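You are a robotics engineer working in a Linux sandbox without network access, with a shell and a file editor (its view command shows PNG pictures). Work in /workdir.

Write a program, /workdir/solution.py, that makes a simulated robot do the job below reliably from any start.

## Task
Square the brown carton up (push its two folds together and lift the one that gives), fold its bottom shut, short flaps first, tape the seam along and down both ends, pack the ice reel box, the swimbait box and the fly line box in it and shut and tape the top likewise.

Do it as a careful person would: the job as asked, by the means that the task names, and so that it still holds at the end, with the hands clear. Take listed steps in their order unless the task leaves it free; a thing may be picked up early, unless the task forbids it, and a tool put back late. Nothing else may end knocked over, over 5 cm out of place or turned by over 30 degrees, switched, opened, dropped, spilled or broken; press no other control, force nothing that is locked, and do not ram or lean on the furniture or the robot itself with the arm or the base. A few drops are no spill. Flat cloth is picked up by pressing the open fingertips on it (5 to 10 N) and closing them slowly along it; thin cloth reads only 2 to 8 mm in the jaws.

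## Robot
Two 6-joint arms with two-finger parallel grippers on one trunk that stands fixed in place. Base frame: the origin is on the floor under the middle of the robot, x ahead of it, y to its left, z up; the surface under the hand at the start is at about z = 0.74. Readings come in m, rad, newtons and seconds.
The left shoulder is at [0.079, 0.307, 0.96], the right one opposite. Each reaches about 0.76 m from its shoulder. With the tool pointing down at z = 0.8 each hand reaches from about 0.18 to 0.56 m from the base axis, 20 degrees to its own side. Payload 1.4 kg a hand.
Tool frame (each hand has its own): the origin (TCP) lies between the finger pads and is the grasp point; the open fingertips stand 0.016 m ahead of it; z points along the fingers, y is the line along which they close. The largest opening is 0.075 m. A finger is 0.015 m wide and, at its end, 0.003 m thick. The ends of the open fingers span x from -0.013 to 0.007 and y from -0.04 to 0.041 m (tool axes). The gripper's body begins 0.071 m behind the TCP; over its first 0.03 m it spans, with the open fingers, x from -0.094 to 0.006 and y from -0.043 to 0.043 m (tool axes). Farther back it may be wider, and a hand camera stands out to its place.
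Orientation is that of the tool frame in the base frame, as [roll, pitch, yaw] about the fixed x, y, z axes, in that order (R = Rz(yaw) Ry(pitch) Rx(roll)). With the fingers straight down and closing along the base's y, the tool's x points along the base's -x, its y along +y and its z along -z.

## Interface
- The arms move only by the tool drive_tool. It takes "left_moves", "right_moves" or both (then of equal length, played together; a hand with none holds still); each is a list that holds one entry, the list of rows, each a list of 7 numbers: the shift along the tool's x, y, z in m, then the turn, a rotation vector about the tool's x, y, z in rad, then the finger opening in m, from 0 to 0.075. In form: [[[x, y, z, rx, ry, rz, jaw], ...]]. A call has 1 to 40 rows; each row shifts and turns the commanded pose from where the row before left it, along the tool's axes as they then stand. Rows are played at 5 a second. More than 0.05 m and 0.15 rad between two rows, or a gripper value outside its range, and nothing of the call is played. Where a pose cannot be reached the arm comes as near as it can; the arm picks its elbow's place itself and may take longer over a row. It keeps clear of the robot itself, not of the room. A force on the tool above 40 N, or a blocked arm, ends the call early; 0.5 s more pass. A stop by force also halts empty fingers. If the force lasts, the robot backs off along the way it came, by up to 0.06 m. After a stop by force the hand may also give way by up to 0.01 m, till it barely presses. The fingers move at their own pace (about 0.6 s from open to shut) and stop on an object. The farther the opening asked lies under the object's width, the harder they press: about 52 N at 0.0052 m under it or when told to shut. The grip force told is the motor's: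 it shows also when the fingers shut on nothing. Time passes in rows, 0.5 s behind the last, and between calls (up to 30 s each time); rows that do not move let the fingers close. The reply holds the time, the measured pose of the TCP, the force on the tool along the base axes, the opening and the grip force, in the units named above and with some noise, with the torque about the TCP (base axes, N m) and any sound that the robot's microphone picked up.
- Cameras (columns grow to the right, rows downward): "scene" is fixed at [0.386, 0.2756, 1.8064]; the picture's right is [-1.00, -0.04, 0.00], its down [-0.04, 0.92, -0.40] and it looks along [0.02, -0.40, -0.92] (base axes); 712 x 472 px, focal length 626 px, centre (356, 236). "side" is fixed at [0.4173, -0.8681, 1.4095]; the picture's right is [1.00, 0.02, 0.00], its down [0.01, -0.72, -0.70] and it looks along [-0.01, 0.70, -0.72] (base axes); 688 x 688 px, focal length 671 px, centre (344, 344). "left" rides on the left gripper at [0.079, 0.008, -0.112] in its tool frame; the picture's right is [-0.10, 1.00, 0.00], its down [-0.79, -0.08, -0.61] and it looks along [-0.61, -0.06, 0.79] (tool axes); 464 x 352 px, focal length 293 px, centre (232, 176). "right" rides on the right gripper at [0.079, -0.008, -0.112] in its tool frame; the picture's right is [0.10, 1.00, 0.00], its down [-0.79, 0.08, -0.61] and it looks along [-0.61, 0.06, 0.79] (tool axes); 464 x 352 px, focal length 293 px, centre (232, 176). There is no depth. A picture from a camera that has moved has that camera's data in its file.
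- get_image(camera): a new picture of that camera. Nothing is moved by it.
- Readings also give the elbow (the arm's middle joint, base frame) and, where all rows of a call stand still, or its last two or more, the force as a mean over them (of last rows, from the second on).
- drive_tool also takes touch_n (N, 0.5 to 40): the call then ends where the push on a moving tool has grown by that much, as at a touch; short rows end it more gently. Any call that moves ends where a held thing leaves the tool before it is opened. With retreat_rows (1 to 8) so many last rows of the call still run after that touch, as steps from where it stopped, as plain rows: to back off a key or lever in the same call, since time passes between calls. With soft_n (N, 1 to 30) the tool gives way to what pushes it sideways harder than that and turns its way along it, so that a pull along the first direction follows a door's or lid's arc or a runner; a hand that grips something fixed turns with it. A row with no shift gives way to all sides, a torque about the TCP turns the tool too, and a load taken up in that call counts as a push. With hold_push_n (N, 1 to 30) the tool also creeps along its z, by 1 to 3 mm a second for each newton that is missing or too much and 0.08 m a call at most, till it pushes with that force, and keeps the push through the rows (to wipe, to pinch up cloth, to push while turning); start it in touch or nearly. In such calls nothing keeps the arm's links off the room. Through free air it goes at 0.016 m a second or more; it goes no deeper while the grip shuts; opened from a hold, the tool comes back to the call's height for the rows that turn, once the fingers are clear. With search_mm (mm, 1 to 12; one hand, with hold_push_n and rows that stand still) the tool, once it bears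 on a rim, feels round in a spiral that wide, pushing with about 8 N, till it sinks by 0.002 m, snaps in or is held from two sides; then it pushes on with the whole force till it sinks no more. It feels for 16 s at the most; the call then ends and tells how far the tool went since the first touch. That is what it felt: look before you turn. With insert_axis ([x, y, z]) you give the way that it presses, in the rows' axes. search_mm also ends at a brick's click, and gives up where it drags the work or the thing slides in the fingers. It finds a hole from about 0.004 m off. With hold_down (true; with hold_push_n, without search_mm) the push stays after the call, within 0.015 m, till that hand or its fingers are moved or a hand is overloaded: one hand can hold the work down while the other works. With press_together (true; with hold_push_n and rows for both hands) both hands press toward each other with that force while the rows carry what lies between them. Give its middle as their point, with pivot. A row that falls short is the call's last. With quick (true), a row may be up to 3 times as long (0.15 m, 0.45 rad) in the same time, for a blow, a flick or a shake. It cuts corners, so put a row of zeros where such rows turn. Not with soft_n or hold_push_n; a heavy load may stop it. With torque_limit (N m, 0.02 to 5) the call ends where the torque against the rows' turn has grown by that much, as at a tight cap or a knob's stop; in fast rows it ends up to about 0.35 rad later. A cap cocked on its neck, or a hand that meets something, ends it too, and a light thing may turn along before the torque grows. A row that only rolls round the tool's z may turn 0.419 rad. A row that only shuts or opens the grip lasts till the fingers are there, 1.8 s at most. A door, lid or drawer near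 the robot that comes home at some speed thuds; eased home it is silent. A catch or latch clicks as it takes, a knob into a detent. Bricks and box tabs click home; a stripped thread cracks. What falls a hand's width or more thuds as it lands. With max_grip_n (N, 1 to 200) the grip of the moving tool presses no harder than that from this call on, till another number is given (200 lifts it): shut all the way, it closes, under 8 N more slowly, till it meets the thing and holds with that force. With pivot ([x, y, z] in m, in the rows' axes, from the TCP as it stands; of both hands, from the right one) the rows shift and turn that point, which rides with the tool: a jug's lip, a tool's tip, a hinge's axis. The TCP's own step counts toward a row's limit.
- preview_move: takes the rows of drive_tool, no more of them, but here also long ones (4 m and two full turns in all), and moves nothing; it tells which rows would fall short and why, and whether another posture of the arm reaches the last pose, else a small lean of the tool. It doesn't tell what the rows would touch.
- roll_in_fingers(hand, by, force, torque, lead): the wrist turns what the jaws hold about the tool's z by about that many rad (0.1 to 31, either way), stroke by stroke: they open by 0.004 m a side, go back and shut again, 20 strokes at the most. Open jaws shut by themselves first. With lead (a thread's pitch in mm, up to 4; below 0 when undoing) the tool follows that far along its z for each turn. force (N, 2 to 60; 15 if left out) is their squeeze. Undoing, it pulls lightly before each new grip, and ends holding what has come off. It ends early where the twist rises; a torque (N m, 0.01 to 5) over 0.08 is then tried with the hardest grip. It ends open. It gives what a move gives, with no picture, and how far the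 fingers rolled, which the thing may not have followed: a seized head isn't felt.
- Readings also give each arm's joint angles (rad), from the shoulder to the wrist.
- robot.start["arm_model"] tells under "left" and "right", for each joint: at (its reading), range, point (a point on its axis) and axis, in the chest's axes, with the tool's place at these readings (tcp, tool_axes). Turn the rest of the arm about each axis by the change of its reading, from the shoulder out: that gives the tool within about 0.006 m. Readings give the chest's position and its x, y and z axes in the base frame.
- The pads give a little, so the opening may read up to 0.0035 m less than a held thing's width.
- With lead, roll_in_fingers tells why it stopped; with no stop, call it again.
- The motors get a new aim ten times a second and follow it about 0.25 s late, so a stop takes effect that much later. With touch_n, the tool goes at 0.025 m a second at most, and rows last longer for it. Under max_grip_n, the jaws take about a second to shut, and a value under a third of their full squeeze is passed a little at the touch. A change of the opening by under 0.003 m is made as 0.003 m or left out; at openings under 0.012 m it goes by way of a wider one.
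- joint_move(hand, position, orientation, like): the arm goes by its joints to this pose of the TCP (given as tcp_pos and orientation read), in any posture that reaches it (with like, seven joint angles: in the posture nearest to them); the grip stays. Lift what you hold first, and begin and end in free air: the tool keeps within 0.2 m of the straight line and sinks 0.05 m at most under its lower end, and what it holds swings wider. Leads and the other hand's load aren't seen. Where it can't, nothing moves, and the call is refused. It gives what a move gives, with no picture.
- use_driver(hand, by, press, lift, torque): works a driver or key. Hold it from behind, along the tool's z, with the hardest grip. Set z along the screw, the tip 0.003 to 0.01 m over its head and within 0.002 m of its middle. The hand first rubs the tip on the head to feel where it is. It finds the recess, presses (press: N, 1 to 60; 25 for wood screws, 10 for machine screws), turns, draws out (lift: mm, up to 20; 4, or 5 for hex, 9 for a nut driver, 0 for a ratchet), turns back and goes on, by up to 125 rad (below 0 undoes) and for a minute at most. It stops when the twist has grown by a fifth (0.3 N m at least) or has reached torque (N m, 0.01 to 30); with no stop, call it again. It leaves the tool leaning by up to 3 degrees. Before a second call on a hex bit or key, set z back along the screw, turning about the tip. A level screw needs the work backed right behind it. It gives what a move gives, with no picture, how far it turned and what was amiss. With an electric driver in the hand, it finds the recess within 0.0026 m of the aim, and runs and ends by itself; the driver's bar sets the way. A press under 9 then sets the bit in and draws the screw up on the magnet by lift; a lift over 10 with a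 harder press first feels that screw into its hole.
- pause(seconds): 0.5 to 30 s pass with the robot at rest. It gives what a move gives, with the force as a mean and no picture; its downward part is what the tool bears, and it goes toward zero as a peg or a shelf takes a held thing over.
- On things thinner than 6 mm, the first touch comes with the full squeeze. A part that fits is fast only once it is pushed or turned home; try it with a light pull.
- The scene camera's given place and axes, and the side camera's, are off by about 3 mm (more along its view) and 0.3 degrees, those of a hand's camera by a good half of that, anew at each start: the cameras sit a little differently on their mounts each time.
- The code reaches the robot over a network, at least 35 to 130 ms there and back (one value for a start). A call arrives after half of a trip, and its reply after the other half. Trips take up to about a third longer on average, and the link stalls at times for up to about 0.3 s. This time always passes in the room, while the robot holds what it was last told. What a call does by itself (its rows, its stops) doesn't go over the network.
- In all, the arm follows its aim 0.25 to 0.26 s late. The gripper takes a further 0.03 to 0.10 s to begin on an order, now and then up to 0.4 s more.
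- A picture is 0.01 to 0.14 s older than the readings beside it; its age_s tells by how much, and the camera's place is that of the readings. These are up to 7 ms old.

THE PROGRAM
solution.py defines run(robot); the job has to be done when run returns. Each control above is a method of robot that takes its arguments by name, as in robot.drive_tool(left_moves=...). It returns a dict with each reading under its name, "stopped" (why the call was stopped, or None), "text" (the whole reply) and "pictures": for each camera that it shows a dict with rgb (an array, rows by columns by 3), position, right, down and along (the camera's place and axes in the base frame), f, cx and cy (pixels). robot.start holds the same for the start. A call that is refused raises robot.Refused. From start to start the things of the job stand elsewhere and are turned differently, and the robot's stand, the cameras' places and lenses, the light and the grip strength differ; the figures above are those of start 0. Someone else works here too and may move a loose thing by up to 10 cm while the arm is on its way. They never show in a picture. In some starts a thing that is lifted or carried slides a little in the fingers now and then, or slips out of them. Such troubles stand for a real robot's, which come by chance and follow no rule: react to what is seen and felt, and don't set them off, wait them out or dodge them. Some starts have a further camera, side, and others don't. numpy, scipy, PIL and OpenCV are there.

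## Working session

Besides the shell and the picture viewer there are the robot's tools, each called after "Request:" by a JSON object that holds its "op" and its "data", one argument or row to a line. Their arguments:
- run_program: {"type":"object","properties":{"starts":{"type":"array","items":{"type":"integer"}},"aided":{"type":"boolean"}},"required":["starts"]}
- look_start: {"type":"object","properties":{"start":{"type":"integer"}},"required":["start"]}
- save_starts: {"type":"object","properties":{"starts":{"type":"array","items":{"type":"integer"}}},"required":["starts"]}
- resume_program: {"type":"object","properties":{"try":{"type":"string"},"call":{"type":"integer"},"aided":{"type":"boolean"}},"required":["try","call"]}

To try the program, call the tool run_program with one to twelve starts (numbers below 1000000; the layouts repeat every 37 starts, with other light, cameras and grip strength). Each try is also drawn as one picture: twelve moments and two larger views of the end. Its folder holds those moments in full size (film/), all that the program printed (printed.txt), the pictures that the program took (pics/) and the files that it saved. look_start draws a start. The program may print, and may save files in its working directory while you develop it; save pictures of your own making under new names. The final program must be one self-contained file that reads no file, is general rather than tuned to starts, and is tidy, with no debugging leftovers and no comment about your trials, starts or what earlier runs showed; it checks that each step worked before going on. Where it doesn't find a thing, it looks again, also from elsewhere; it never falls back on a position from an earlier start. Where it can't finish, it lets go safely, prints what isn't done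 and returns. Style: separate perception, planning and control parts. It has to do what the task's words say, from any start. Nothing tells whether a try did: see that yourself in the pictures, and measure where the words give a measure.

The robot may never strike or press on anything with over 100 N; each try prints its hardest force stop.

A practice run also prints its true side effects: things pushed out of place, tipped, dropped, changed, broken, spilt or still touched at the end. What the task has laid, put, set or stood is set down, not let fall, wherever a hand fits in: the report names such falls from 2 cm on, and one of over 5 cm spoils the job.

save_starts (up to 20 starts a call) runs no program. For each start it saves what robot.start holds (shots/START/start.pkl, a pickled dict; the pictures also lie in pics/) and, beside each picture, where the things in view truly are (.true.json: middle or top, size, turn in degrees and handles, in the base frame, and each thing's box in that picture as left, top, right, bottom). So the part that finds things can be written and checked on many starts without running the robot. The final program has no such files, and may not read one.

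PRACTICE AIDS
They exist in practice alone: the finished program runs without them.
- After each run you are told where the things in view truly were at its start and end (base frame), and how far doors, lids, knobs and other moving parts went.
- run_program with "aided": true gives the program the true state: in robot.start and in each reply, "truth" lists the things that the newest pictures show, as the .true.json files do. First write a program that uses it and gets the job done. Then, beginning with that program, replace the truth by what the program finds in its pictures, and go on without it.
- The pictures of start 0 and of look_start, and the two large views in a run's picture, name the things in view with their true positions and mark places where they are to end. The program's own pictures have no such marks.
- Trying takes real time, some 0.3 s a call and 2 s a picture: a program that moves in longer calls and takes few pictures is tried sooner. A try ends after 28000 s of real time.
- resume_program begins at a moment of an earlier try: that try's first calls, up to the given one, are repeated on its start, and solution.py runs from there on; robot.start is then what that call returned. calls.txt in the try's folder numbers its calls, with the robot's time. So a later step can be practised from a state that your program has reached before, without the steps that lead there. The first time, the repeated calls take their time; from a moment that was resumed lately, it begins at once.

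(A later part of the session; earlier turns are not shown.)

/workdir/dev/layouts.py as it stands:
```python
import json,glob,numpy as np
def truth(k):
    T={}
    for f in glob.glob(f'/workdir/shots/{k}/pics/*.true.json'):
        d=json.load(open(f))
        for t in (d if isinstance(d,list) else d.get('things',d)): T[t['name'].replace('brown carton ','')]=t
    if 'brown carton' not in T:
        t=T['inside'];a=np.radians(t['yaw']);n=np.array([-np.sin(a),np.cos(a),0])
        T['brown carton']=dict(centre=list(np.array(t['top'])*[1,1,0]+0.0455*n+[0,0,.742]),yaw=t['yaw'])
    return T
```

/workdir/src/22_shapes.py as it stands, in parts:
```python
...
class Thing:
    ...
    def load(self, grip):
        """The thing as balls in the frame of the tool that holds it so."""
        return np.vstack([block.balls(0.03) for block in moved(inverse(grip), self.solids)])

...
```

```bash
cd /workdir; for f in exp/sq7.py exp/sq8.py exp/c1.py exp/t1.py exp/t2.py exp/t4.py exp/t5.py exp/t6.py exp/t7.py exp/t8.py exp/f2.py dev/fake.py dev/vis.py dev/find.py dev/maps.py dev/mk.sh; do echo "## $f"; cat $f; done
```

```text
## exp/sq7.py
def run(robot):
    L=Lab(robot)
    tl,tr,hr=35,20,0.008
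    o,u,n=flat(L)
    lf=o-0.11*u;hinge=o+0.11*u;rf=o+0.26*u
    Rl=lean(u,tl,-n);Rr=lean(-u,tr,-n);pt=vec(-0.003,-np.sign(Rr[2,1])*0.0375,0.016)
    PL=lambda d,z:tip_pose(lf-d*u+z*Z,Rl)
    PR=lambda d,z:pt_pose(rf+d*u+z*Z,Rr,pt)
    L.go(left=[PL(.02,.11),PL(.02,.02)],right=[PR(.015,.11),PR(.015,.02)],lj=0,rj=0.075)
    L.go(left=PL(.02,-.005),right=PR(.015,-.003),v=0.04)
    zl=apply(L.at('left'),TIP)[2]-.74;zr=apply(L.at('right'),pt)[2]-.74
    L.go(left=[PL(.02,zl+.001),PL(.004,zl+.001),push('left',PL(.004,zl),-8*Z)],right=PR(.015,zr+hr),v=0.04)
    def arc(a,F):
        T=PR(-.006-0.15*(1-np.cos(a*DEG)),zr+hr-.005+0.15*np.sin(a*DEG));d=unit(lf-apply(T,pt))
        return push('left',PL(.004,zl),0.85*F*u-8*Z),push('right',T,F*d,apply(T,pt))
    def go(seq,tag):
        P=[arc(*s) for s in seq];L.go(left=[p[0] for p in P],right=[p[1] for p in P],v=0.05,tag=tag)
    go([(2,0),(2,4),(2,26)],'sq')
    go([(6,26),(10,14),(15,6)],'15')
    go([(22,4),(30,2)],'30')
    go([(40,1),(50,0)],'50')
    go([(60,0),(70,0)],'70')
    go([(80,0),(90,0)],'90');L.img('side')
    go([(100,0)],'100');L.img('side')
    go([(90,0),(80,0),(70,0)],'70')
    go([(60,0),(50,0)],'50')
    L.go(right=shifted(L.cmd['right'],0.05*u+0.03*Z),tag='off')
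    for i in range(2):L.take(robot.pause(seconds=5));L.state()
    L.img('side')
## exp/sq8.py
def run(robot):
    L=Lab(robot)
    o,u,n=flat(L);hinge=o+0.11*u+0.0035*Z
    L.state()
    Rr=lean(-u,20,-n);pt=vec(-0.003,-np.sign(Rr[2,1])*0.0375,0.016)
    def arc(a,dz):
        c=hinge+0.15*(np.cos(a*DEG)*u+np.sin(a*DEG)*Z)
        return pt_pose(c-0.002*u-dz*Z,Rr,pt)
    L.go(right=arc(88,0.028),v=0.04,tag='press')
    L.go(left=[shifted(L.at('left'),-0.01*u+0.01*Z),shifted(L.at('left'),-0.12*u+0.2*Z-0.08*n)],tag='left off')
    Rr=lean(-u,8,-n)
    for a in(100,115,130,145):
        L.go(right=[arc(a-7,0.012),arc(a,0.012)],v=0.04,tag=f'a{a}')
    L.img('side')
    L.go(right=[arc(a,0.010) for a in(135,120,105)],v=0.04,tag='105')
    L.go(right=[arc(a,0.008) for a in(95,85)],v=0.04,tag='85')
    L.go(right=shifted(L.cmd['right'],0.05*u+0.03*Z),v=0.04,tag='off')
    L.go(right=shifted(L.cmd['right'],0.05*u+0.0*Z),v=0.04,tag='off')
    for i in range(2):L.take(robot.pause(seconds=5));L.state()
    L.img('side')
## exp/c1.py
def run(robot):
    L=Lab(robot);L.img('side','scene');o,u,n=flat(L);rng=np.random.default_rng(int(o[0]*1000))
    L.mem['leaf']=(pose((o[0]+.33,0,.87)),(.25,.6,.27))
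    C=np.array([o+a*u+b*n for a in(-.11,.075,.26) for b in(-.127,0,.127)]);data=[]
    def snap(h,tag):
        r=robot.get_image(camera=h);L.take(r);data.append(dict(hand=h,tag=tag,pic=r['pictures'][h],tool=L.at(h),cmd=L.cmd[h],r={k:v for k,v in L.r.items() if k.startswith(h)},keys=list(r),truth=r.get('truth')))
    for h in HANDS:
        p=robot.start['pictures'][h];cam=inverse(L.at(h)) @ pose(p['position'],np.column_stack([p['right'],p['down'],p['along']])) if h=='left' else cams['right']
        if h=='left':
            q=robot.start['pictures']['right'];cams={'right':inverse(L.at('right'))@pose(q['position'],np.column_stack([q['right'],q['down'],q['along']]))}
            travel(L,'right',pose(vec(.25,-.5,.98),lean(-Y,20,-X)))
        Q=rng.uniform(JOINT_LOW+.15,JOINT_HIGH-.15,(60000,6));Q[:,0]=rng.uniform(-1.2,.3,len(Q))*SIDE[h];T=arm_forward(h,Q)[0]
        k=(T[:,2,3]>.8)&(T[:,2,3]<1.05)&(T[:,0,3]>.22)&(T[:,2,2]<-.1)&(T[:,1,3]*SIDE[h]>-.22);T=T[k];Q=Q[k]
        P=apply(inverse(T@cam),C);uv=P[...,:2]/P[...,2:]*p['f']+(p['cx'],p['cy'])
        seen=((P[...,2]>.1)&(uv[...,0]>8)&(uv[...,0]<456)&(uv[...,1]>8)&(uv[...,1]<230)).sum(1)
        k=seen>=6;T=T[k];Q=Q[k];k=(clearance(arm_balls(h,T,.075),things(L))>.04)&(np.abs(arm_posture(h,T)[0]-Q).max(1)<.01);T=T[k];Q=Q[k];print(h,len(T))
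        pick=[0]
        for _ in range(17): pick.append(int(np.min([np.linalg.norm((Q-Q[i])*(2,2,2,1,1,.7),axis=1) for i in pick],0).argmax()))
        order=[pick.pop(0)]
        while pick: order.append(min(pick,key=lambda i:np.abs(Q[i]-Q[order[-1]]).max()));pick.remove(order[-1])
        for j,i in enumerate(order):
            try: travel(L,h,T[i],.075,still=2)
            except SystemExit: continue
            snap(h,'a')
            if j%5==2:
                for s in(1,-1):
                    L.go(**{h:[arm_forward(h,Q[i]+s*vec(.04,.04,.04,.1,.1,.1))[0],T[i]]},still=2);snap(h,'b%d'%s)
        travel(L,h,pose(vec(.25,SIDE[h]*.5,.98),lean(Y*SIDE[h],20,-X)))
    fixed={c:robot.get_image(camera=c)['pictures'][c] for c in('scene','side')}
    pickle.dump(dict(data=data,fixed=fixed,T=L.T,start={k:v for k,v in robot.start.items() if k!='pictures'}),open('cal.pkl','wb'))
## exp/t1.py
def run(robot):
    L=Lab(robot);L.img('side','scene');F=gun_frame(L);h='right';A=gun_hold(-1,-.075);B=gun_hold(1,-.04)
    c=apply(F,(.0,0,0))
    for d in range(0,90,5):
        D=turned(F,d*DEG*Z,c);m=min(reach_margin(h,shifted(D@G,z*Z)) for G in(A,B) for z in(0,.06))
        if m>.25:break
    print('turn',d,m)
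    travel(L,h,shifted(F@A,.07*Z),.05,max_grip_n=200);L.go(right=F@A,v=.08);L.go(rj=0,still=5,tag='gripA')
    L.go(right=shifted(F@A,.03*Z),v=.05,still=5,tag='lifted');L.img('side');print(L.T['red tape gun'])
    L.go(right=[shifted(turned(F,x*DEG*Z,c)@A,.03*Z) for x in np.linspace(0,d,6)],w=.5);L.go(right=D@A,v=.04,still=2,tag='down');L.go(rj=.05,still=3)
    L.go(right=shifted(D@A,.07*Z),v=.1);L.img('side','scene');print(L.T['red tape gun'],D[:3,3]);F=gun_frame(L)
    travel(L,h,shifted(F@B,.07*Z),.05);L.go(right=F@B,v=.08);L.go(rj=0,still=5,tag='gripB');L.img('right')
    L.go(right=shifted(F@B,.08*Z),v=.05,still=5,tag='lifted');L.img('side','scene','right');print(L.T['red tape gun'],(L.at(h)@inverse(B))[:3,3])
    L.mem['grip']=B;L.mem['gunhome']=F;L.save()
## exp/t2.py
def hold(L,S,x=-.05):
    m,t,c,P=hold_pose(L,'left',shifted(S,.005*S[:3,1]),x);m=m-9*(t<25*DEG);i=m.argmax();print(m[i],t[i]/DEG,c[i])
    travel(L,'left',P(.075,i),.075);L.go(left=P(.04,i),v=.06)
    for z,f,j,y in((.03,5,.06,-.002),(.015,10,.04,-.005),(.003,17,.03,-.005)):L.go(left=pressing('left',shifted(P(z,i),y*S[:3,1]),-f*Z),lj=j,v=.04,still=2,tag=f'z{z}')
    L.mem['hold']=P(.003,i)
def run(robot):
    L=Lab(robot);L.img('side');S=stand(L);print(desc(S));L.mem['S']=S
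    T=gun_tool(L,S,.1256+.03,-.045,-88)
    if gap(T,L.cmd['right'])[0]>.02: travel(L,'right',T,skip=('red tape gun',),load=gun_load(L.mem['grip']))
    hold(L,S);L.img('side','scene','right');gun_show(L,S,'ready')
    L.go(right=gun_tool(L,S,.1256,-.045,-88,(-3,0,0)),v=.03,still=3);L.img('side','scene');gun_show(L,S,'on wall')
    for z in(-.025,-.005):
        L.go(right=gun_tool(L,S,.1256,z,-88,(-3,0,2)),v=.03,still=2);L.img('side','scene');gun_show(L,S,f'up{z}')
## exp/t4.py
def run(robot):
    L=Lab(robot);L.img('side');S=stand(L);print(desc(S));L.mem['S']=S;G=lambda *a,**k:gun_tool(L,S,*a,**k)
    L.go(right=[G(.15,0,-88),G(.15,-.05,-92)],v=.06)
    L.go(right=[G(.1256,-.05,-92),G(.1256,-.05,-92,(-6.5,0,0))],v=.03,still=5);L.img('scene','side');gun_show(L,S,'on wall');print(L.r['right_moment'],L.r['right_gripper_force'])
    for z in(-.03,-.012):
        L.go(right=G(.1256,z,-92,(-6.5,0,0)),v=.03,still=2);L.img('scene','side');gun_show(L,S,f'up{z}')
    L.go(right=G(.1256,-.012,-92),v=.03);L.go(right=G(.135,.01,-92),v=.03,still=2);L.img('scene','side');gun_show(L,S,'off')
## exp/t5.py
def run(robot):
    L=Lab(robot);S=L.mem['S'];G=lambda *a,**k:gun_tool(L,S,*a,**k)
    def pic(t):L.img('scene','side');gun_show(L,S,t)
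    L.go(right=[G(.13,.022,-88,(0,0,1)),G(.104,.024,-82,(-1,0,0)),G(.102,.0144,-82,(-1,0,0))],v=.04,still=1);pic('over')
    L.go(right=G(.102,.0144,-82,(0,0,-9)),v=.04,still=2);pic('pressed')
    L.go(right=G(.04,.0144,-78,(-1,0,-10)),v=.04,still=1);pic('top')
    L.go(left=[L.mem['hold'],shifted(L.mem['hold'],.05*Z-.03*S[:3,0])],v=.08);L.img('side');L.state()
    travel(L,'left',pose(vec(.3,.45,.98),lean(X,0,-X)),skip=('red tape gun',))
    L.go(right=G(-.03,.0144,-65,(-1,0,-10)),v=.04,still=1);pic('mid')
    L.go(right=G(-.095,.0144,-52,(-1,0,-10)),v=.04,still=1);pic('end')
## exp/t6.py
def run(robot):
    L=Lab(robot);S=L.mem['S'];G=lambda *a,**k:gun_tool(L,S,*a,**k)
    def pic(t):L.img('scene','side');gun_show(L,S,t)
    c=apply(S,(-.115,0,-.02));cam=c+S[:3,:3]@vec(-.17,.17,.1)
    R,par=dirs(0,90,15,20,30);M=pose((.079,.008,-.112));look=R@vec(-.61,-.06,.79);T=placed(vec(.079,.008,-.112),R,c-.3*look)
    k=(look@S[:3,0]>.4)&(look[:,2]>-.6);T=T[k];ob=arm_balls('right',G(-.13,-.05,-40),.02,gun_load(L.mem['grip']));b=arm_balls('left',T,.075)
    sc=np.min([reach_margin('left',T),5*spacing(b,ob)-.2,10*clearance(b,things(L,('red tape gun',)))],0);print(sc.max())
    if sc.max()>.05:travel(L,'left',T[sc.argmax()],.075,skip=('red tape gun',))
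    L.go(right=G(-.112,.0144,-50,(-1,0,-9)),v=.04);L.go(right=G(-.112,.0144,-48,(-1,0,0)),v=.04,still=1);pic('released')
    L.go(right=[G(-.13,.012,-42,(-1,0,0)),G(-.13,-.005,-38,(0,0,-1))],v=.03,still=1);pic('corner2')
    L.go(right=G(-.1256,-.055,-37,(0.5,0,-1.3)),v=.03,still=1);pic('down')
    for th in(-50,-62):
        L.go(right=G(-.13,-.058,th,(0,0,-1.3)),v=.03,w=.2,still=1);pic(f'tilt{th}')
## exp/t7.py
def run(robot):
    L=Lab(robot);S=L.mem['S'];G=lambda *a,**k:gun_tool(L,S,*a,**k)
    def pic(t):L.img('side');gun_show(L,S,t)
    for x,z,th in((-.145,-.058,-62),(-.165,-.058,-75),(-.165,-.02,-90),(-.165,.03,-90),(-.15,.07,-80)):
        L.go(right=G(x,z,th),v=.03,w=.3,still=1);pic('away')
    L.go(right=[G(-.05,.08,-75),G(.1,.08,-80)],v=.06);pic('back')
    look_at(L,'left',apply(S,(-.115,0,-.02)),S[:3,:3]@vec(1,0,-.5),load=gun_load(L.mem['grip']))
## exp/t8.py
def far_hold(L,S,guns,spots=((.08,.05),(.08,-.05),(.03,.05),(.03,-.05),(-.03,.05),(-.08,.05))):
    R,par=dirs(0,70,10,20,30);H=np.concatenate([S@placed(TIP,R,vec(a,b,.005)) for a,b in spots]);sp=np.repeat(np.arange(len(spots)),len(R))
    m=np.minimum(reach_margin('left',H),reach_margin('left',shifted(H,.04*Z)));k=np.where(m>.1)[0];H=H[k];m=m[k]
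    bl=arm_balls('left',H,0.);m=np.minimum(m,10*clearance(body_balls('left',H),TRUNK+[body_block(S)]))
    ob=np.vstack([arm_balls('right',T,.02,gun_load(L.mem['grip']))[::2] for T in guns]);s=np.concatenate([spacing(bl[i:i+200],ob) for i in range(0,len(bl),200)])
    sc=np.minimum(m,5*s)
    for j in range(len(spots)):
        q=np.where(sp[k]==j)[0]
        if len(q): i=q[sc[q].argmax()];print(spots[j],round(sc[i],2),round(s[i],3),par[k[i]%len(R)])
    return H[sc.argmax()]
def run(robot):
    L=Lab(robot);S=L.mem['S'];G=lambda *a,**k:gun_tool(L,S,*a,**k)
    def pic(t):L.img('scene','side');gun_show(L,S,t)
    way=[(-.10,.0144,-48),(-.1256,.0,-36),(-.1256,-.06,-34)]
    print([reach_margin('right',G(*w)).round(2) for w in way],desc(S))
    H=far_hold(L,S,[G(*w) for w in way])
## exp/f2.py
def run(robot):
    L=Lab(robot);L.img('side');S=stand(L);print(desc(S))
    longs=[flap_block(S,w,0) for w in(Y,-Y)];W={'left':-X,'right':X}
    R={h:plan_fold(L,h,S,W[h],(0,30,60,90,115),longs,r=.055) for h in HANDS}
    P=lambda h,a,off=0:placed(TIP,R[h],flap_point(S,W[h],a,.055,off))
    for h in HANDS: travel(L,h,P(h,0,.03),0.0)
    for a0,a1 in((0,20),(20,45),(45,70),(70,90),(90,10),(10,105),(105,120),(120,10)):
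        L.go(**{h:[P(h,a) for a in np.linspace(a0,a1,7)] for h in HANDS},v=.06,still=3);print(a1,L.r['left_contact_force'],L.r['right_contact_force']);L.state()
        if a1 in(45,90,120):L.img('side')
    L.go(**{h:P(h,0,.03) for h in HANDS});L.state()
    L.img('side');L.state()
## dev/fake.py
"""fake.py START : run solution.py against a perfect kinematic robot (pictures and truth frozen)"""
import sys,pickle,json,glob,runpy,os,numpy as np
from scipy.spatial.transform import Rotation as Ro
class Fake:
    class Refused(Exception):pass
    def __init__(s,k):
        s.start=pickle.load(open(f'/workdir/shots/{k}/start.pkl','rb'));T={}
        for f in glob.glob(f'/workdir/shots/{k}/pics/*.true.json'):
            for t in json.load(open(f))['things']:T[t['name']]=t
        s.start['truth']=list(T.values());s.r=dict(s.start);s.r.update(text='',stopped=None);s.n=0
    def get_image(s,camera): return {'pictures':{camera:s.start['pictures'][camera]},'text':'','stopped':None,'truth':s.start['truth']}
    def pause(s,seconds): return dict(s.r)
    def drive_tool(s,**kw):
        s.n+=1
        for h in('left','right'):
            if h+'_moves' not in kw:continue
            p=np.array(s.r[h+'_tcp_pos']);R=Ro.from_euler('xyz',s.r[h+'_orientation']);rows=kw[h+'_moves'][0];assert 1<=len(rows)<=40
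            for r in rows:
                assert np.linalg.norm(r[:3])<=.05 and np.linalg.norm(r[3:6])<=.15 and 0<=r[6]<=.075,r
                p=p+R.apply(r[:3]);R=R*Ro.from_rotvec(r[3:6])
            s.r.update({h+'_tcp_pos':list(p),h+'_orientation':list(R.as_euler('xyz')),h+'_finger_gap':r[6]})
        s.r['clock']=round(s.r['clock']+.2*len(rows)+.5,1);return dict(s.r)
if __name__=='__main__':
    os.makedirs('/tmp/fake',exist_ok=True);os.chdir('/tmp/fake');R=Fake(int(sys.argv[1]));runpy.run_path('/workdir/solution.py')['run'](R);print('calls',R.n,'clock',R.r['clock'])
## dev/vis.py
import sys,json,glob,pickle,os;sys.path[:0]=['/workdir','/workdir/dev']
exec(''.join(open(f).read() for f in sorted(glob.glob('/workdir/src/[1-3]*.py'))))
np.set_printoptions(precision=3,suppress=True,linewidth=200)
from layouts import truth
def load(f):
    p=json.load(open(f[:-4]+'.json'));p['rgb']=cv2.imread(f)[...,::-1];return p
def draw(view,outlines=(),blocks=(),scale=1,mask=True):
    im=view.rgb[...,::-1].copy()
    if mask:im[view.free==0]*=.5
    im=cv2.resize(im.astype(np.uint8),None,fx=scale,fy=scale,interpolation=cv2.INTER_CUBIC);P=lambda p:tuple(int(v) for v in np.clip((p+.5)*scale*8-4,-1e5,1e5))
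    for b in blocks:
        c=view.project(b.corners())
        for i,j in EDGES:cv2.line(im,P(c[i]),P(c[j]),(255,0,255),1,cv2.LINE_AA,3)
    for o in outlines:
        for p,e,w in zip(o.pixels,o.edges,o.weights):
            cv2.circle(im,P(p),8,(255,0,255),-1,cv2.LINE_AA,3)
            if w>.1:cv2.circle(im,P(e),8,(0,255,0),-1,cv2.LINE_AA,3)
    return im
def sheet(ims,cols,w=None,out='/workdir/v/a.jpg'):
    w=w or ims[0].shape[1];ims=[cv2.resize(i,(w,int(i.shape[0]*w/i.shape[1])),interpolation=cv2.INTER_AREA) for i in ims];rows=[]
    for k in range(0,len(ims),cols):
        r=ims[k:k+cols];h=max(i.shape[0] for i in r);R=np.zeros((h,w*cols,3),np.uint8)
        for j,i in enumerate(r):R[:i.shape[0],j*w:j*w+w]=i
        rows.append(R)
    cv2.imwrite(out,np.vstack(rows),[1,88])
def true_place(T):
    c=T['brown carton'];return upright(vec(*c['centre'][:2],TABLE),c['yaw']*DEG)
## dev/find.py
from vis import *
import time
def views_of(s):
    cal=Calibration(s);arms=[arm_balls(h,cal.true(h,read_pose(s,h)),.075) for h in HANDS]
    return cal,[View(n,p,cal,arms) for n,p in s['pictures'].items()]
def err(t,c,yaw,per): return 'NONE' if t is None else f'{1000*np.linalg.norm(t[:2,3]-c[:2]):4.1f}/{wrap(heading(t[:3,0])-yaw*DEG,per)/DEG:+4.1f}'
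if __name__=='__main__':
  ims=[]
  for k in map(int,sys.argv[1:]) if len(sys.argv)>1 else range(37):
    t0=time.time();s=pickle.load(open(f'/workdir/shots/{k}/start.pkl','rb'));T=truth(k);cal,V=views_of(s);o=f'{k:2}'
    c=find_carton(V,Carton(frame=lying(upright(TABLE*Z,-SHUT),FLAT)),TRUNK)
    if c: w=cal.fit(V,c,TRUNK);c=right_way_round(V,c);o+=f' w{w:.2f}'
    o+=' carton '+err(c and c.place(),np.array(T['brown carton']['centre']),T['brown carton']['yaw'],2*np.pi);th=[c]
    for n in ITEMS:
        f=find_small(V,item(n),[np.eye(3)],TRUNK);o+=f' {n[:3]} '+err(f and f.frame,np.array(T[n]['centre']),T[n]['yaw'],np.pi);th.append(f)
    g=find_small(V,tape_gun(),[np.eye(3)],TRUNK);t=T.get('red tape gun');o+=' gun '+(err(g and g.frame,np.array(t['centre']),t['yaw'],2*np.pi) if t else str(g and g.frame[:2,3].round(3)));th.append(g)
    l=find_leaflet(V,TRUNK);o+=f' leaf {l and np.r_[l.frame[:2,3],heading(l.frame[:3,0])].round(2)}';th.append(l)
    e=find_table(V);ext=lambda p,d:min((-(e[:,:2]@p+e[:,2])/(e[:,:2]@d))[e[:,:2]@d>1e-6]);o+=f' table {.45-ext(vec(.45,0),vec(-1,0)):.2f} {ext(vec(.45,0),vec(0,1)):.2f} {-ext(vec(.45,0),vec(0,-1)):.2f}'
    print(o,f'{time.time()-t0:.0f}s',flush=True)
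    if len(sys.argv)>1: ims+=[draw(v,blocks=[b for t in th if t for b in moved(t.frame,list(t.parts.values())[0])]) for v in V]
  if ims:sheet(ims,4,480)
## dev/maps.py
import sys,glob,time
exec(''.join(open(f).read() for f in sorted(glob.glob('/workdir/src/[1-4]*.py'))))
def scene_at(x,y,psi,top,upper=(0,0,0,0)):
    s=Scene();c=Carton(0,vec(*upper)*DEG,[SHUT*top]*4);c.frame=c.resting(upright(vec(x,y,0),psi*DEG));s.put(c);s.put(at(leaflet(),upright(vec(max(x+.16,.555),-.15,TABLE),0)));return s
def w(f):
    try:
        r=f();h,v=(r.hand,r.worth) if isinstance(r,Stroke) else (r[0],r[-1]);return f'{h[0]}{v:.2f}'.replace('0.','.')
    except Mishap:return '  - '
if __name__=='__main__':
  top=int(sys.argv[1])
  for x,y,p in[(.40,-.22,-50),(.40,-.17,-50),(.42,-.2,-50),(.44,-.18,-45),(.44,-.13,-45),(.42,-.12,-40),(.46,-.15,-45),(.36,0,-90),(.39,.03,-90),(.38,-.15,-70)]:
    t=time.time();S=lambda *u:scene_at(x,y,p,top,u)
    print(top,x,y,p,'fold',w(lambda:plan_fold(S(0,0,0,0),0,100*DEG)),w(lambda:plan_fold(S(90,0,0,0),1,100*DEG)),'strad',w(lambda:plan_straddle(S(55,0,0,0),0)),w(lambda:plan_straddle(S(90,55,0,0),1)),
     'long',w(lambda:plan_fold(S(97,97,0,0),2,SHUT)),w(lambda:plan_fold(S(97,97,54,0),3,80*DEG)),'|',w(lambda:plan_fold(S(97,97,0,0),3,SHUT)),w(lambda:plan_fold(S(97,97,0,54),2,80*DEG)),f'{time.time()-t:.0f}s',flush=True)
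## dev/mk.sh
#!/bin/bash
# mk.sh exp/file.py : experiment build
cd /workdir; cat src/10_geometry.py src/20_arm.py src/22_shapes.py src/25_clearance.py dev/lab.py "$@" dev/tail.py > solution.py; python3 -c "import ast;ast.parse(open('solution.py').read())"
```

View /workdir/start0/pics/000_scene.png

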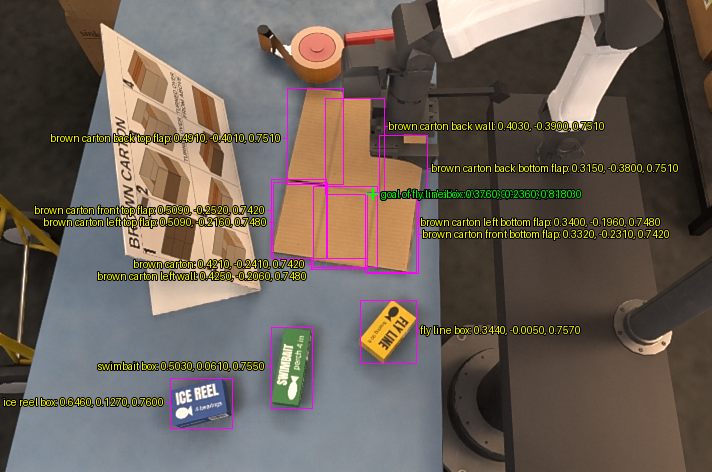

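View /workdir/start0/pics/000_side.png

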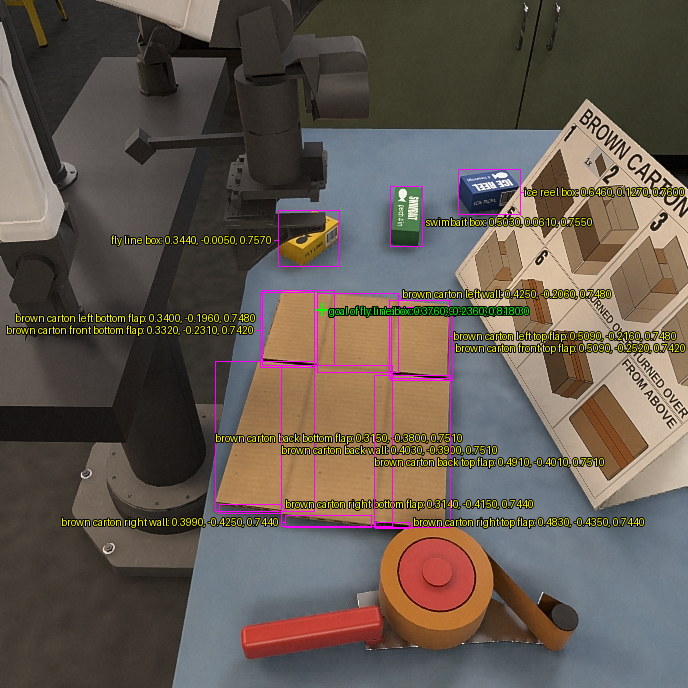

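```bash
cd /workdir; python3 - <<'E'
import pickle,numpy as np
np.set_printoptions(precision=2,suppress=True)
import sys;sys.path.insert(0,'dev')
from layouts import truth
lf=pickle.load(open('dev/leaf.pkl','rb'))
for k in range(37):
    s=pickle.load(open(f'shots/{k}/start.pkl','rb'));T=truth(k)
    g=lambda n:(f"{T[n]['centre'][0]:.2f},{T[n]['centre'][1]:.2f},{T[n]['yaw']:.0f}" if n in T else '-')
    print(k,*[f"{c[:2]}{np.array(p['position'])}" for c,p in s['pictures'].items() if c in('scene','side')],'| C',g('brown carton'),'G',g('red tape gun'),'|',g('ice reel box'),g('fly line box'),g('swimbait box'))
print(type(lf), list(lf.items())[:2] if hasattr(lf,'items') else lf[:2])
E
cat runs/*/printed.txt | grep -E "^ +(!|stopped)" | sed 's/[0-9.-]\+/N/g' | sort | uniq -c | sort -rn | cut -c1-330 | head -20
```

```text
0 sc[0.39 0.28 1.81] si[ 0.42 -0.87  1.41] | C 0.42,-0.24,-97 G - | 0.65,0.13,-164 0.34,-0.01,53 0.50,0.06,-95
1 sc[ 0.05 -0.87  1.16] si[ 1.04 -0.04  1.52] | C 0.39,-0.16,-74 G - | 0.38,0.04,133 0.56,0.13,63 0.36,0.17,70
2 sc[ 0.03 -0.85  1.25] si[0.99 0.13 1.35] | C 0.33,-0.19,-59 G - | 0.36,0.14,-146 0.56,0.12,-133 0.22,0.11,-65
3 sc[ 0.29 -0.11  1.74] si[ 0.2  -0.81  1.74] | C 0.52,-0.02,-105 G - | 0.39,0.24,14 0.74,0.19,152 0.55,0.29,-155
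4 sc[ 0.15 -0.96  1.07] si[-0.27 -1.36  1.75] | C 0.34,-0.23,-72 G - | 0.28,-0.03,180 0.45,0.01,175 0.41,0.17,-56
5 sc[ 0.07 -0.76  1.07] si[1.02 0.13 1.49] | C 0.41,-0.04,-76 G - | 0.40,0.22,-75 0.56,0.26,23 0.39,0.36,152
6 sc[ 0.04 -0.8   1.13] si[0.08 0.62 1.38] | C 0.51,-0.08,-70 G - | 0.39,0.12,-17 0.65,0.12,-174 0.48,0.26,169
7 sc[ 0.34 -0.97  1.09] si[ 0.03 -1.28  2.03] | C 0.31,-0.22,-47 G 0.36,-0.60,10 | 0.28,0.12,81 0.48,0.01,31 0.39,0.06,-91
8 sc[-0.34 -0.96  1.23] si[0.1  0.68 1.97] | C 0.55,-0.21,-93 G 0.51,-0.55,10 | 0.38,0.04,153 0.67,0.12,119 0.53,0.08,137
9 sc[0.29 0.71 1.15] si[ 0.17 -0.56  1.53] | C 0.48,-0.10,-111 G - | 0.34,0.18,-136 0.59,0.09,-47 0.46,0.14,-95
10 sc[ 0.18 -0.14  2.07] si[-0.14 -1.    1.49] | C 0.49,-0.18,-111 G 0.46,-0.55,10 | 0.40,0.04,149 0.53,0.01,15 0.58,0.13,-10
11 sc[0.1  0.77 1.14] si[ 0.11 -0.58  1.49] | C 0.39,-0.03,-102 G - | 0.51,0.22,-69 0.60,0.15,104 0.32,0.27,-179
12 sc[-0.16 -0.73  1.19] si[-0.38 -1.17  1.89] | C 0.46,-0.23,-54 G 0.51,-0.60,10 | 0.44,-0.02,14 0.66,-0.05,0 0.47,0.07,161
13 sc[ 0.07 -0.88  1.17] si[ 1.01 -0.02  1.38] | C 0.28,-0.10,-73 G - | 0.21,0.13,-167 0.43,0.23,-36 0.32,0.16,105
14 sc[-0.05  0.06  2.02] si[ 0.33 -0.66  1.45] | C 0.37,-0.06,-92 G - | 0.55,0.24,-57 0.56,0.12,0 0.43,0.18,68
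15 sc[0.33 0.19 1.83] si[ 0.25 -0.65  1.45] | C 0.39,-0.04,-90 G 0.41,-0.45,10 | 0.46,0.12,-85 0.56,0.19,-163 0.46,0.29,-173
16 sc[ 0.01 -1.15  1.16] si[ 0.34 -0.72  1.47] | C 0.50,-0.13,-78 G - | 0.50,0.07,-73 0.57,0.24,-104 0.62,0.07,-47
17 sc[ 0.12 -0.9   1.09] si[1.15 0.17 1.81] | C 0.31,-0.11,-69 G - | 0.28,0.11,175 0.44,0.11,125 0.32,0.25,-82
18 sc[0.1  1.11 1.24] si[0.94 0.07 1.55] | C 0.49,0.07,-106 G - | 0.32,0.18,-147 0.64,0.22,-172 0.49,0.28,-155
19 sc[ 0.08 -0.66  1.07] si[ 0.27 -0.77  1.75] | C 0.52,-0.01,175 G - | 0.39,0.25,-47 0.62,0.19,130 0.50,0.20,-113
20 sc[0.27 0.34 1.7 ] si[-0.1   1.17  1.92] | C 0.45,-0.04,-69 G 0.41,-0.40,10 | 0.36,0.32,58 0.54,0.21,125 0.40,0.19,105
21 sc[ 0.03 -0.87  1.24] si[ 0.06 -1.41  1.89] | C 0.37,-0.19,-78 G 0.46,-0.55,10 | 0.36,0.14,-50 0.60,-0.00,175 0.52,0.12,-87
22 sc[ 0.02 -0.74  1.26] si[0.81 0.35 1.61] | C 0.39,-0.06,-68 G - | 0.41,0.16,-82 0.53,0.31,-68 0.60,0.14,-114
23 sc[-0.11  0.93  1.39] si[ 0.08 -0.85  1.76] | C 0.44,-0.10,-90 G - | 0.36,0.19,97 0.59,0.12,122 0.57,0.23,-9
24 sc[ 0.66 -0.01  1.77] si[-0.13  0.45  1.93] | C 0.41,-0.07,-98 G 0.46,-0.45,10 | 0.43,0.13,173 0.59,0.11,-52 0.52,0.30,167
25 sc[ 0.12 -0.02  1.71] si[0.18 0.64 1.34] | C 0.33,-0.09,-71 G 0.41,-0.50,10 | 0.38,0.11,-167 0.41,0.23,-142 0.55,0.14,85
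26 sc[0.07 0.65 1.17] si[ 0.12 -0.72  1.48] | C 0.41,-0.18,-101 G - | 0.31,0.17,73 0.53,0.07,28 0.26,-0.04,-105
27 sc[ 0.06 -0.86  1.21] si[ 0.73 -0.67  1.42] | C 0.35,-0.18,-71 G - | 0.30,0.08,117 0.41,0.21,-147 0.46,0.06,52
28 sc[0.03 0.1  1.73] si[0.87 0.29 1.56] | C 0.31,-0.01,-86 G 0.41,-0.40,10 | 0.36,0.25,-10 0.47,0.29,97 0.58,0.22,-98
29 sc[ 0.05 -0.75  1.26] si[-0.11 -1.55  2.34] | C 0.52,-0.17,-87 G - | 0.40,0.06,-111 0.66,0.00,163 0.57,0.14,-4
30 sc[ 0.04 -1.14  1.35] si[0.85 0.4  1.4 ] | C 0.42,-0.14,-68 G - | 0.37,0.04,-176 0.55,0.11,106 0.33,0.15,127
31 sc[ 0.5  -0.06  2.05] si[0.19 0.77 1.56] | C 0.33,-0.20,-74 G 0.36,-0.60,10 | 0.23,0.03,-143 0.45,0.04,-77 0.34,0.03,-101
32 sc[ 0.08 -0.94  1.21] si[0.15 0.54 1.69] | C 0.30,-0.19,-76 G - | 0.26,0.11,-31 0.39,0.14,-99 0.44,0.03,-17
33 sc[-0.05 -0.67  1.22] si[0.2  0.56 1.67] | C 0.41,-0.09,-74 G - | 0.36,0.17,144 0.58,0.17,-174 0.47,0.17,-87
34 sc[ 0.1  -0.81  1.23] si[-0.22  0.44  1.44] | C 0.46,-0.18,-80 G - | 0.44,0.04,-73 0.69,0.13,84 0.54,0.19,119
35 sc[-0.12 -0.76  1.12] si[ 0.11 -1.09  1.61] | C 0.53,-0.22,-106 G 0.46,-0.60,10 | 0.44,-0.01,-160 0.57,0.01,54 0.51,0.14,-147
36 sc[ 0.   -0.74  1.07] si[ 0.23 -0.86  1.76] | C 0.43,-0.06,-75 G - | 0.42,0.19,-138 0.63,0.25,118 0.61,0.11,31
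<class 'dict'> [(0, (np.float64(0.6320000000000002), np.float64(-0.2789999999999999), np.float64(0.2792526803190927))), (1, (np.float64(0.7070000000000003), np.float64(-0.23399999999999987), np.float64(-0.05235987755982989)))]
     22    ! ['stops so far: N, the hardest at N N']
      7    stopped None
      6    stopped stopped in row N (right hand): the force on the tool passed its limit at N N (the readings are from after the stop); the commanded pose is now the measured one
      5    ! ['stopped in row N (right hand): the force on the tool passed its limit at N N (the readings are from after the stop); the commanded pose is now the measured one']
      4    ! ['heard: rip']
      3    ! ['heard: rip, rip']
      2    stopped stopped in row N (right hand): the held thing left the tool; the commanded pose is now the measured one
      2    ! ['stops so far: N']
      2    ! ['left hand out of reach, approached as far as the arm can: row N (row N: joint N at its end (N is at the shoulder); short by N m and N rad)']
      2    ! ['heard: thud', 'stopped in row N (right hand): the held thing left the tool; the commanded pose is now the measured one']
      2    ! ['heard: snap']
      1    stopped stopped in row N (right hand): the arm was blocked (hand on something outside); the commanded pose is now the measured one
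      1    ! ['stops so far: N, the hardest at N N', 'stopped in row N (right hand): the force on the tool passed its limit at N N (the readings are from after the stop); the commanded pose is now the measured one']
      1    ! ['stops so far: N', 'stopped in row N (right hand): the arm was blocked (hand on something outside); the commanded pose is now the measured one']
      1    ! ['right hand out of reach, approached as far as the arm can: row N (row N: the arm is stretched; short by N m and N rad)']
      1    ! ['right hand out of reach, approached as far as the arm can: row N (row N: joint N at its end (N is at the shoulder); short by N m and N rad)']
      1    ! ['left hand out of reach, approached as far as the arm can: row N (row N: the arm would meet the other arm; short by N m and N rad)', 'right hand out of reach, approached as far as the arm can: row N (row N: the arm would meet the other arm; short by N m and N rad)']
      1    ! ['heard: thud']
      1    ! ["right hand out of reach, approached as far as the arm can: row N (row N: the arm would meet the robot's body; short by N m and N rad)"]
      1    ! ["left hand out of reach, approached as far as the arm can: row N (row N: the arm would meet the robot's body; short by N m and N rad)"]
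```

```bash
cd /workdir; python3 -V; ls runs | tail -3; ls runs/043*; head -5 runs/043*/calls.txt; tail -3 runs/043*/calls.txt; cat dev/tail.py dev/layouts.py; python3 - <<'E'
import pickle
d=pickle.load(open('/workdir/dev/leaf.pkl','rb'))
print({k:tuple(round(float(x),2) for x in v) for k,v in d.items()})
import sys;sys.path.insert(0,'/workdir/dev')
from layouts import truth
T=truth(7)
for k in ['brown carton','brown carton left wall','brown carton left top flap','red tape gun','ice reel box']:print(T.get(k))
print(list(T))
E
```

```text
Python 3.13.15
041_start5
042_start5
043_start5
calls.txt
film
film.png
lab.pkl
pics
printed.txt
solution.py
1 3.6 s drive_tool
2 5.0 s drive_tool
3 6.8 s drive_tool
4 9.5 s drive_tool
5 11.3 s drive_tool
305 494.7 s get_image
306 498.1 s drive_tool
307 498.2 s get_image
_run=run
def run(robot):
    try:_run(robot)
    except Abort: print('aborted')
import json,glob,numpy as np
def truth(k):
    T={}
    for f in glob.glob(f'/workdir/shots/{k}/pics/*.true.json'):
        d=json.load(open(f))
        for t in (d if isinstance(d,list) else d.get('things',d)): T[t['name'].replace('brown carton ','')]=t
    if 'brown carton' not in T:
        t=T['inside'];a=np.radians(t['yaw']);n=np.array([-np.sin(a),np.cos(a),0])
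        T['brown carton']=dict(centre=list(np.array(t['top'])*[1,1,0]+0.0455*n+[0,0,.742]),yaw=t['yaw'])
    return T
{0: (0.63, -0.28, 0.28), 1: (0.71, -0.23, -0.05), 2: (0.59, -0.23, -0.14), 3: (0.77, -0.14, -0.02), 4: (0.63, -0.24, 0.35), 5: (0.63, -0.05, -0.03), 6: (0.75, -0.23, 0.03), 7: (0.6, -0.23, 0.17), 8: (0.79, -0.22, 0.03), 9: (0.71, -0.18, 0.0), 10: (0.72, -0.21, 0.03), 11: (0.67, -0.12, 0.0), 12: (0.76, -0.35, -0.19), 13: (0.55, -0.11, -0.02), 14: (0.68, -0.08, 0.07), 15: (0.66, -0.12, 0.0), 16: (0.8, -0.16, 0.07), 17: (0.61, -0.18, 0.05), 18: (0.65, -0.04, -0.14), 19: (0.8, -0.05, 0.02), 20: (0.68, 0.04, -0.1), 21: (0.71, -0.27, 0.03), 22: (0.64, -0.18, -0.07), 23: (0.72, -0.17, 0.02), 24: (0.7, -0.14, 0.14), 25: (0.67, -0.1, -0.1), 26: (0.6, -0.23, -0.14), 27: (0.59, -0.19, 0.12), 28: (0.66, -0.06, 0.09), 29: (0.79, -0.22, 0.02), 30: (0.67, -0.15, -0.07), 31: (0.56, -0.15, -0.12), 32: (0.63, -0.32, -0.19), 33: (0.68, -0.09, -0.21), 34: (0.67, -0.21, 0.23), 35: (0.71, -0.23, -0.03), 36: (0.71, -0.12, 0.05)}
{'centre': [np.float64(0.3142765934236723), np.float64(-0.2189690746171563), np.float64(0.742)], 'yaw': -47.0}
None
None
{'name': 'red tape gun', 'centre': [0.364, -0.596, 0.769], 'size': [0.307, 0.125, 0.058], 'yaw': 10.0, 'tilt': 0, 'foot_top_z': [0.74, 0.798], 'handles': [[0.275, -0.629, 0.769]]}
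{'name': 'ice reel box', 'centre': [0.281, 0.12, 0.76], 'size': [0.085, 0.056, 0.04], 'yaw': 81.0, 'tilt': 0, 'foot_top_z': [0.74, 0.78], 'box': [0, 6, 23, 78]}
['ice reel box', 'inside', 'swimbait box', 'fly line box', 'back wall', 'back bottom flap', 'right wall', 'right bottom flap', 'back top flap', 'front bottom flap', 'left wall', 'right top flap', 'left bottom flap', 'front top flap', 'left top flap', 'red tape gun', 'brown carton']
```

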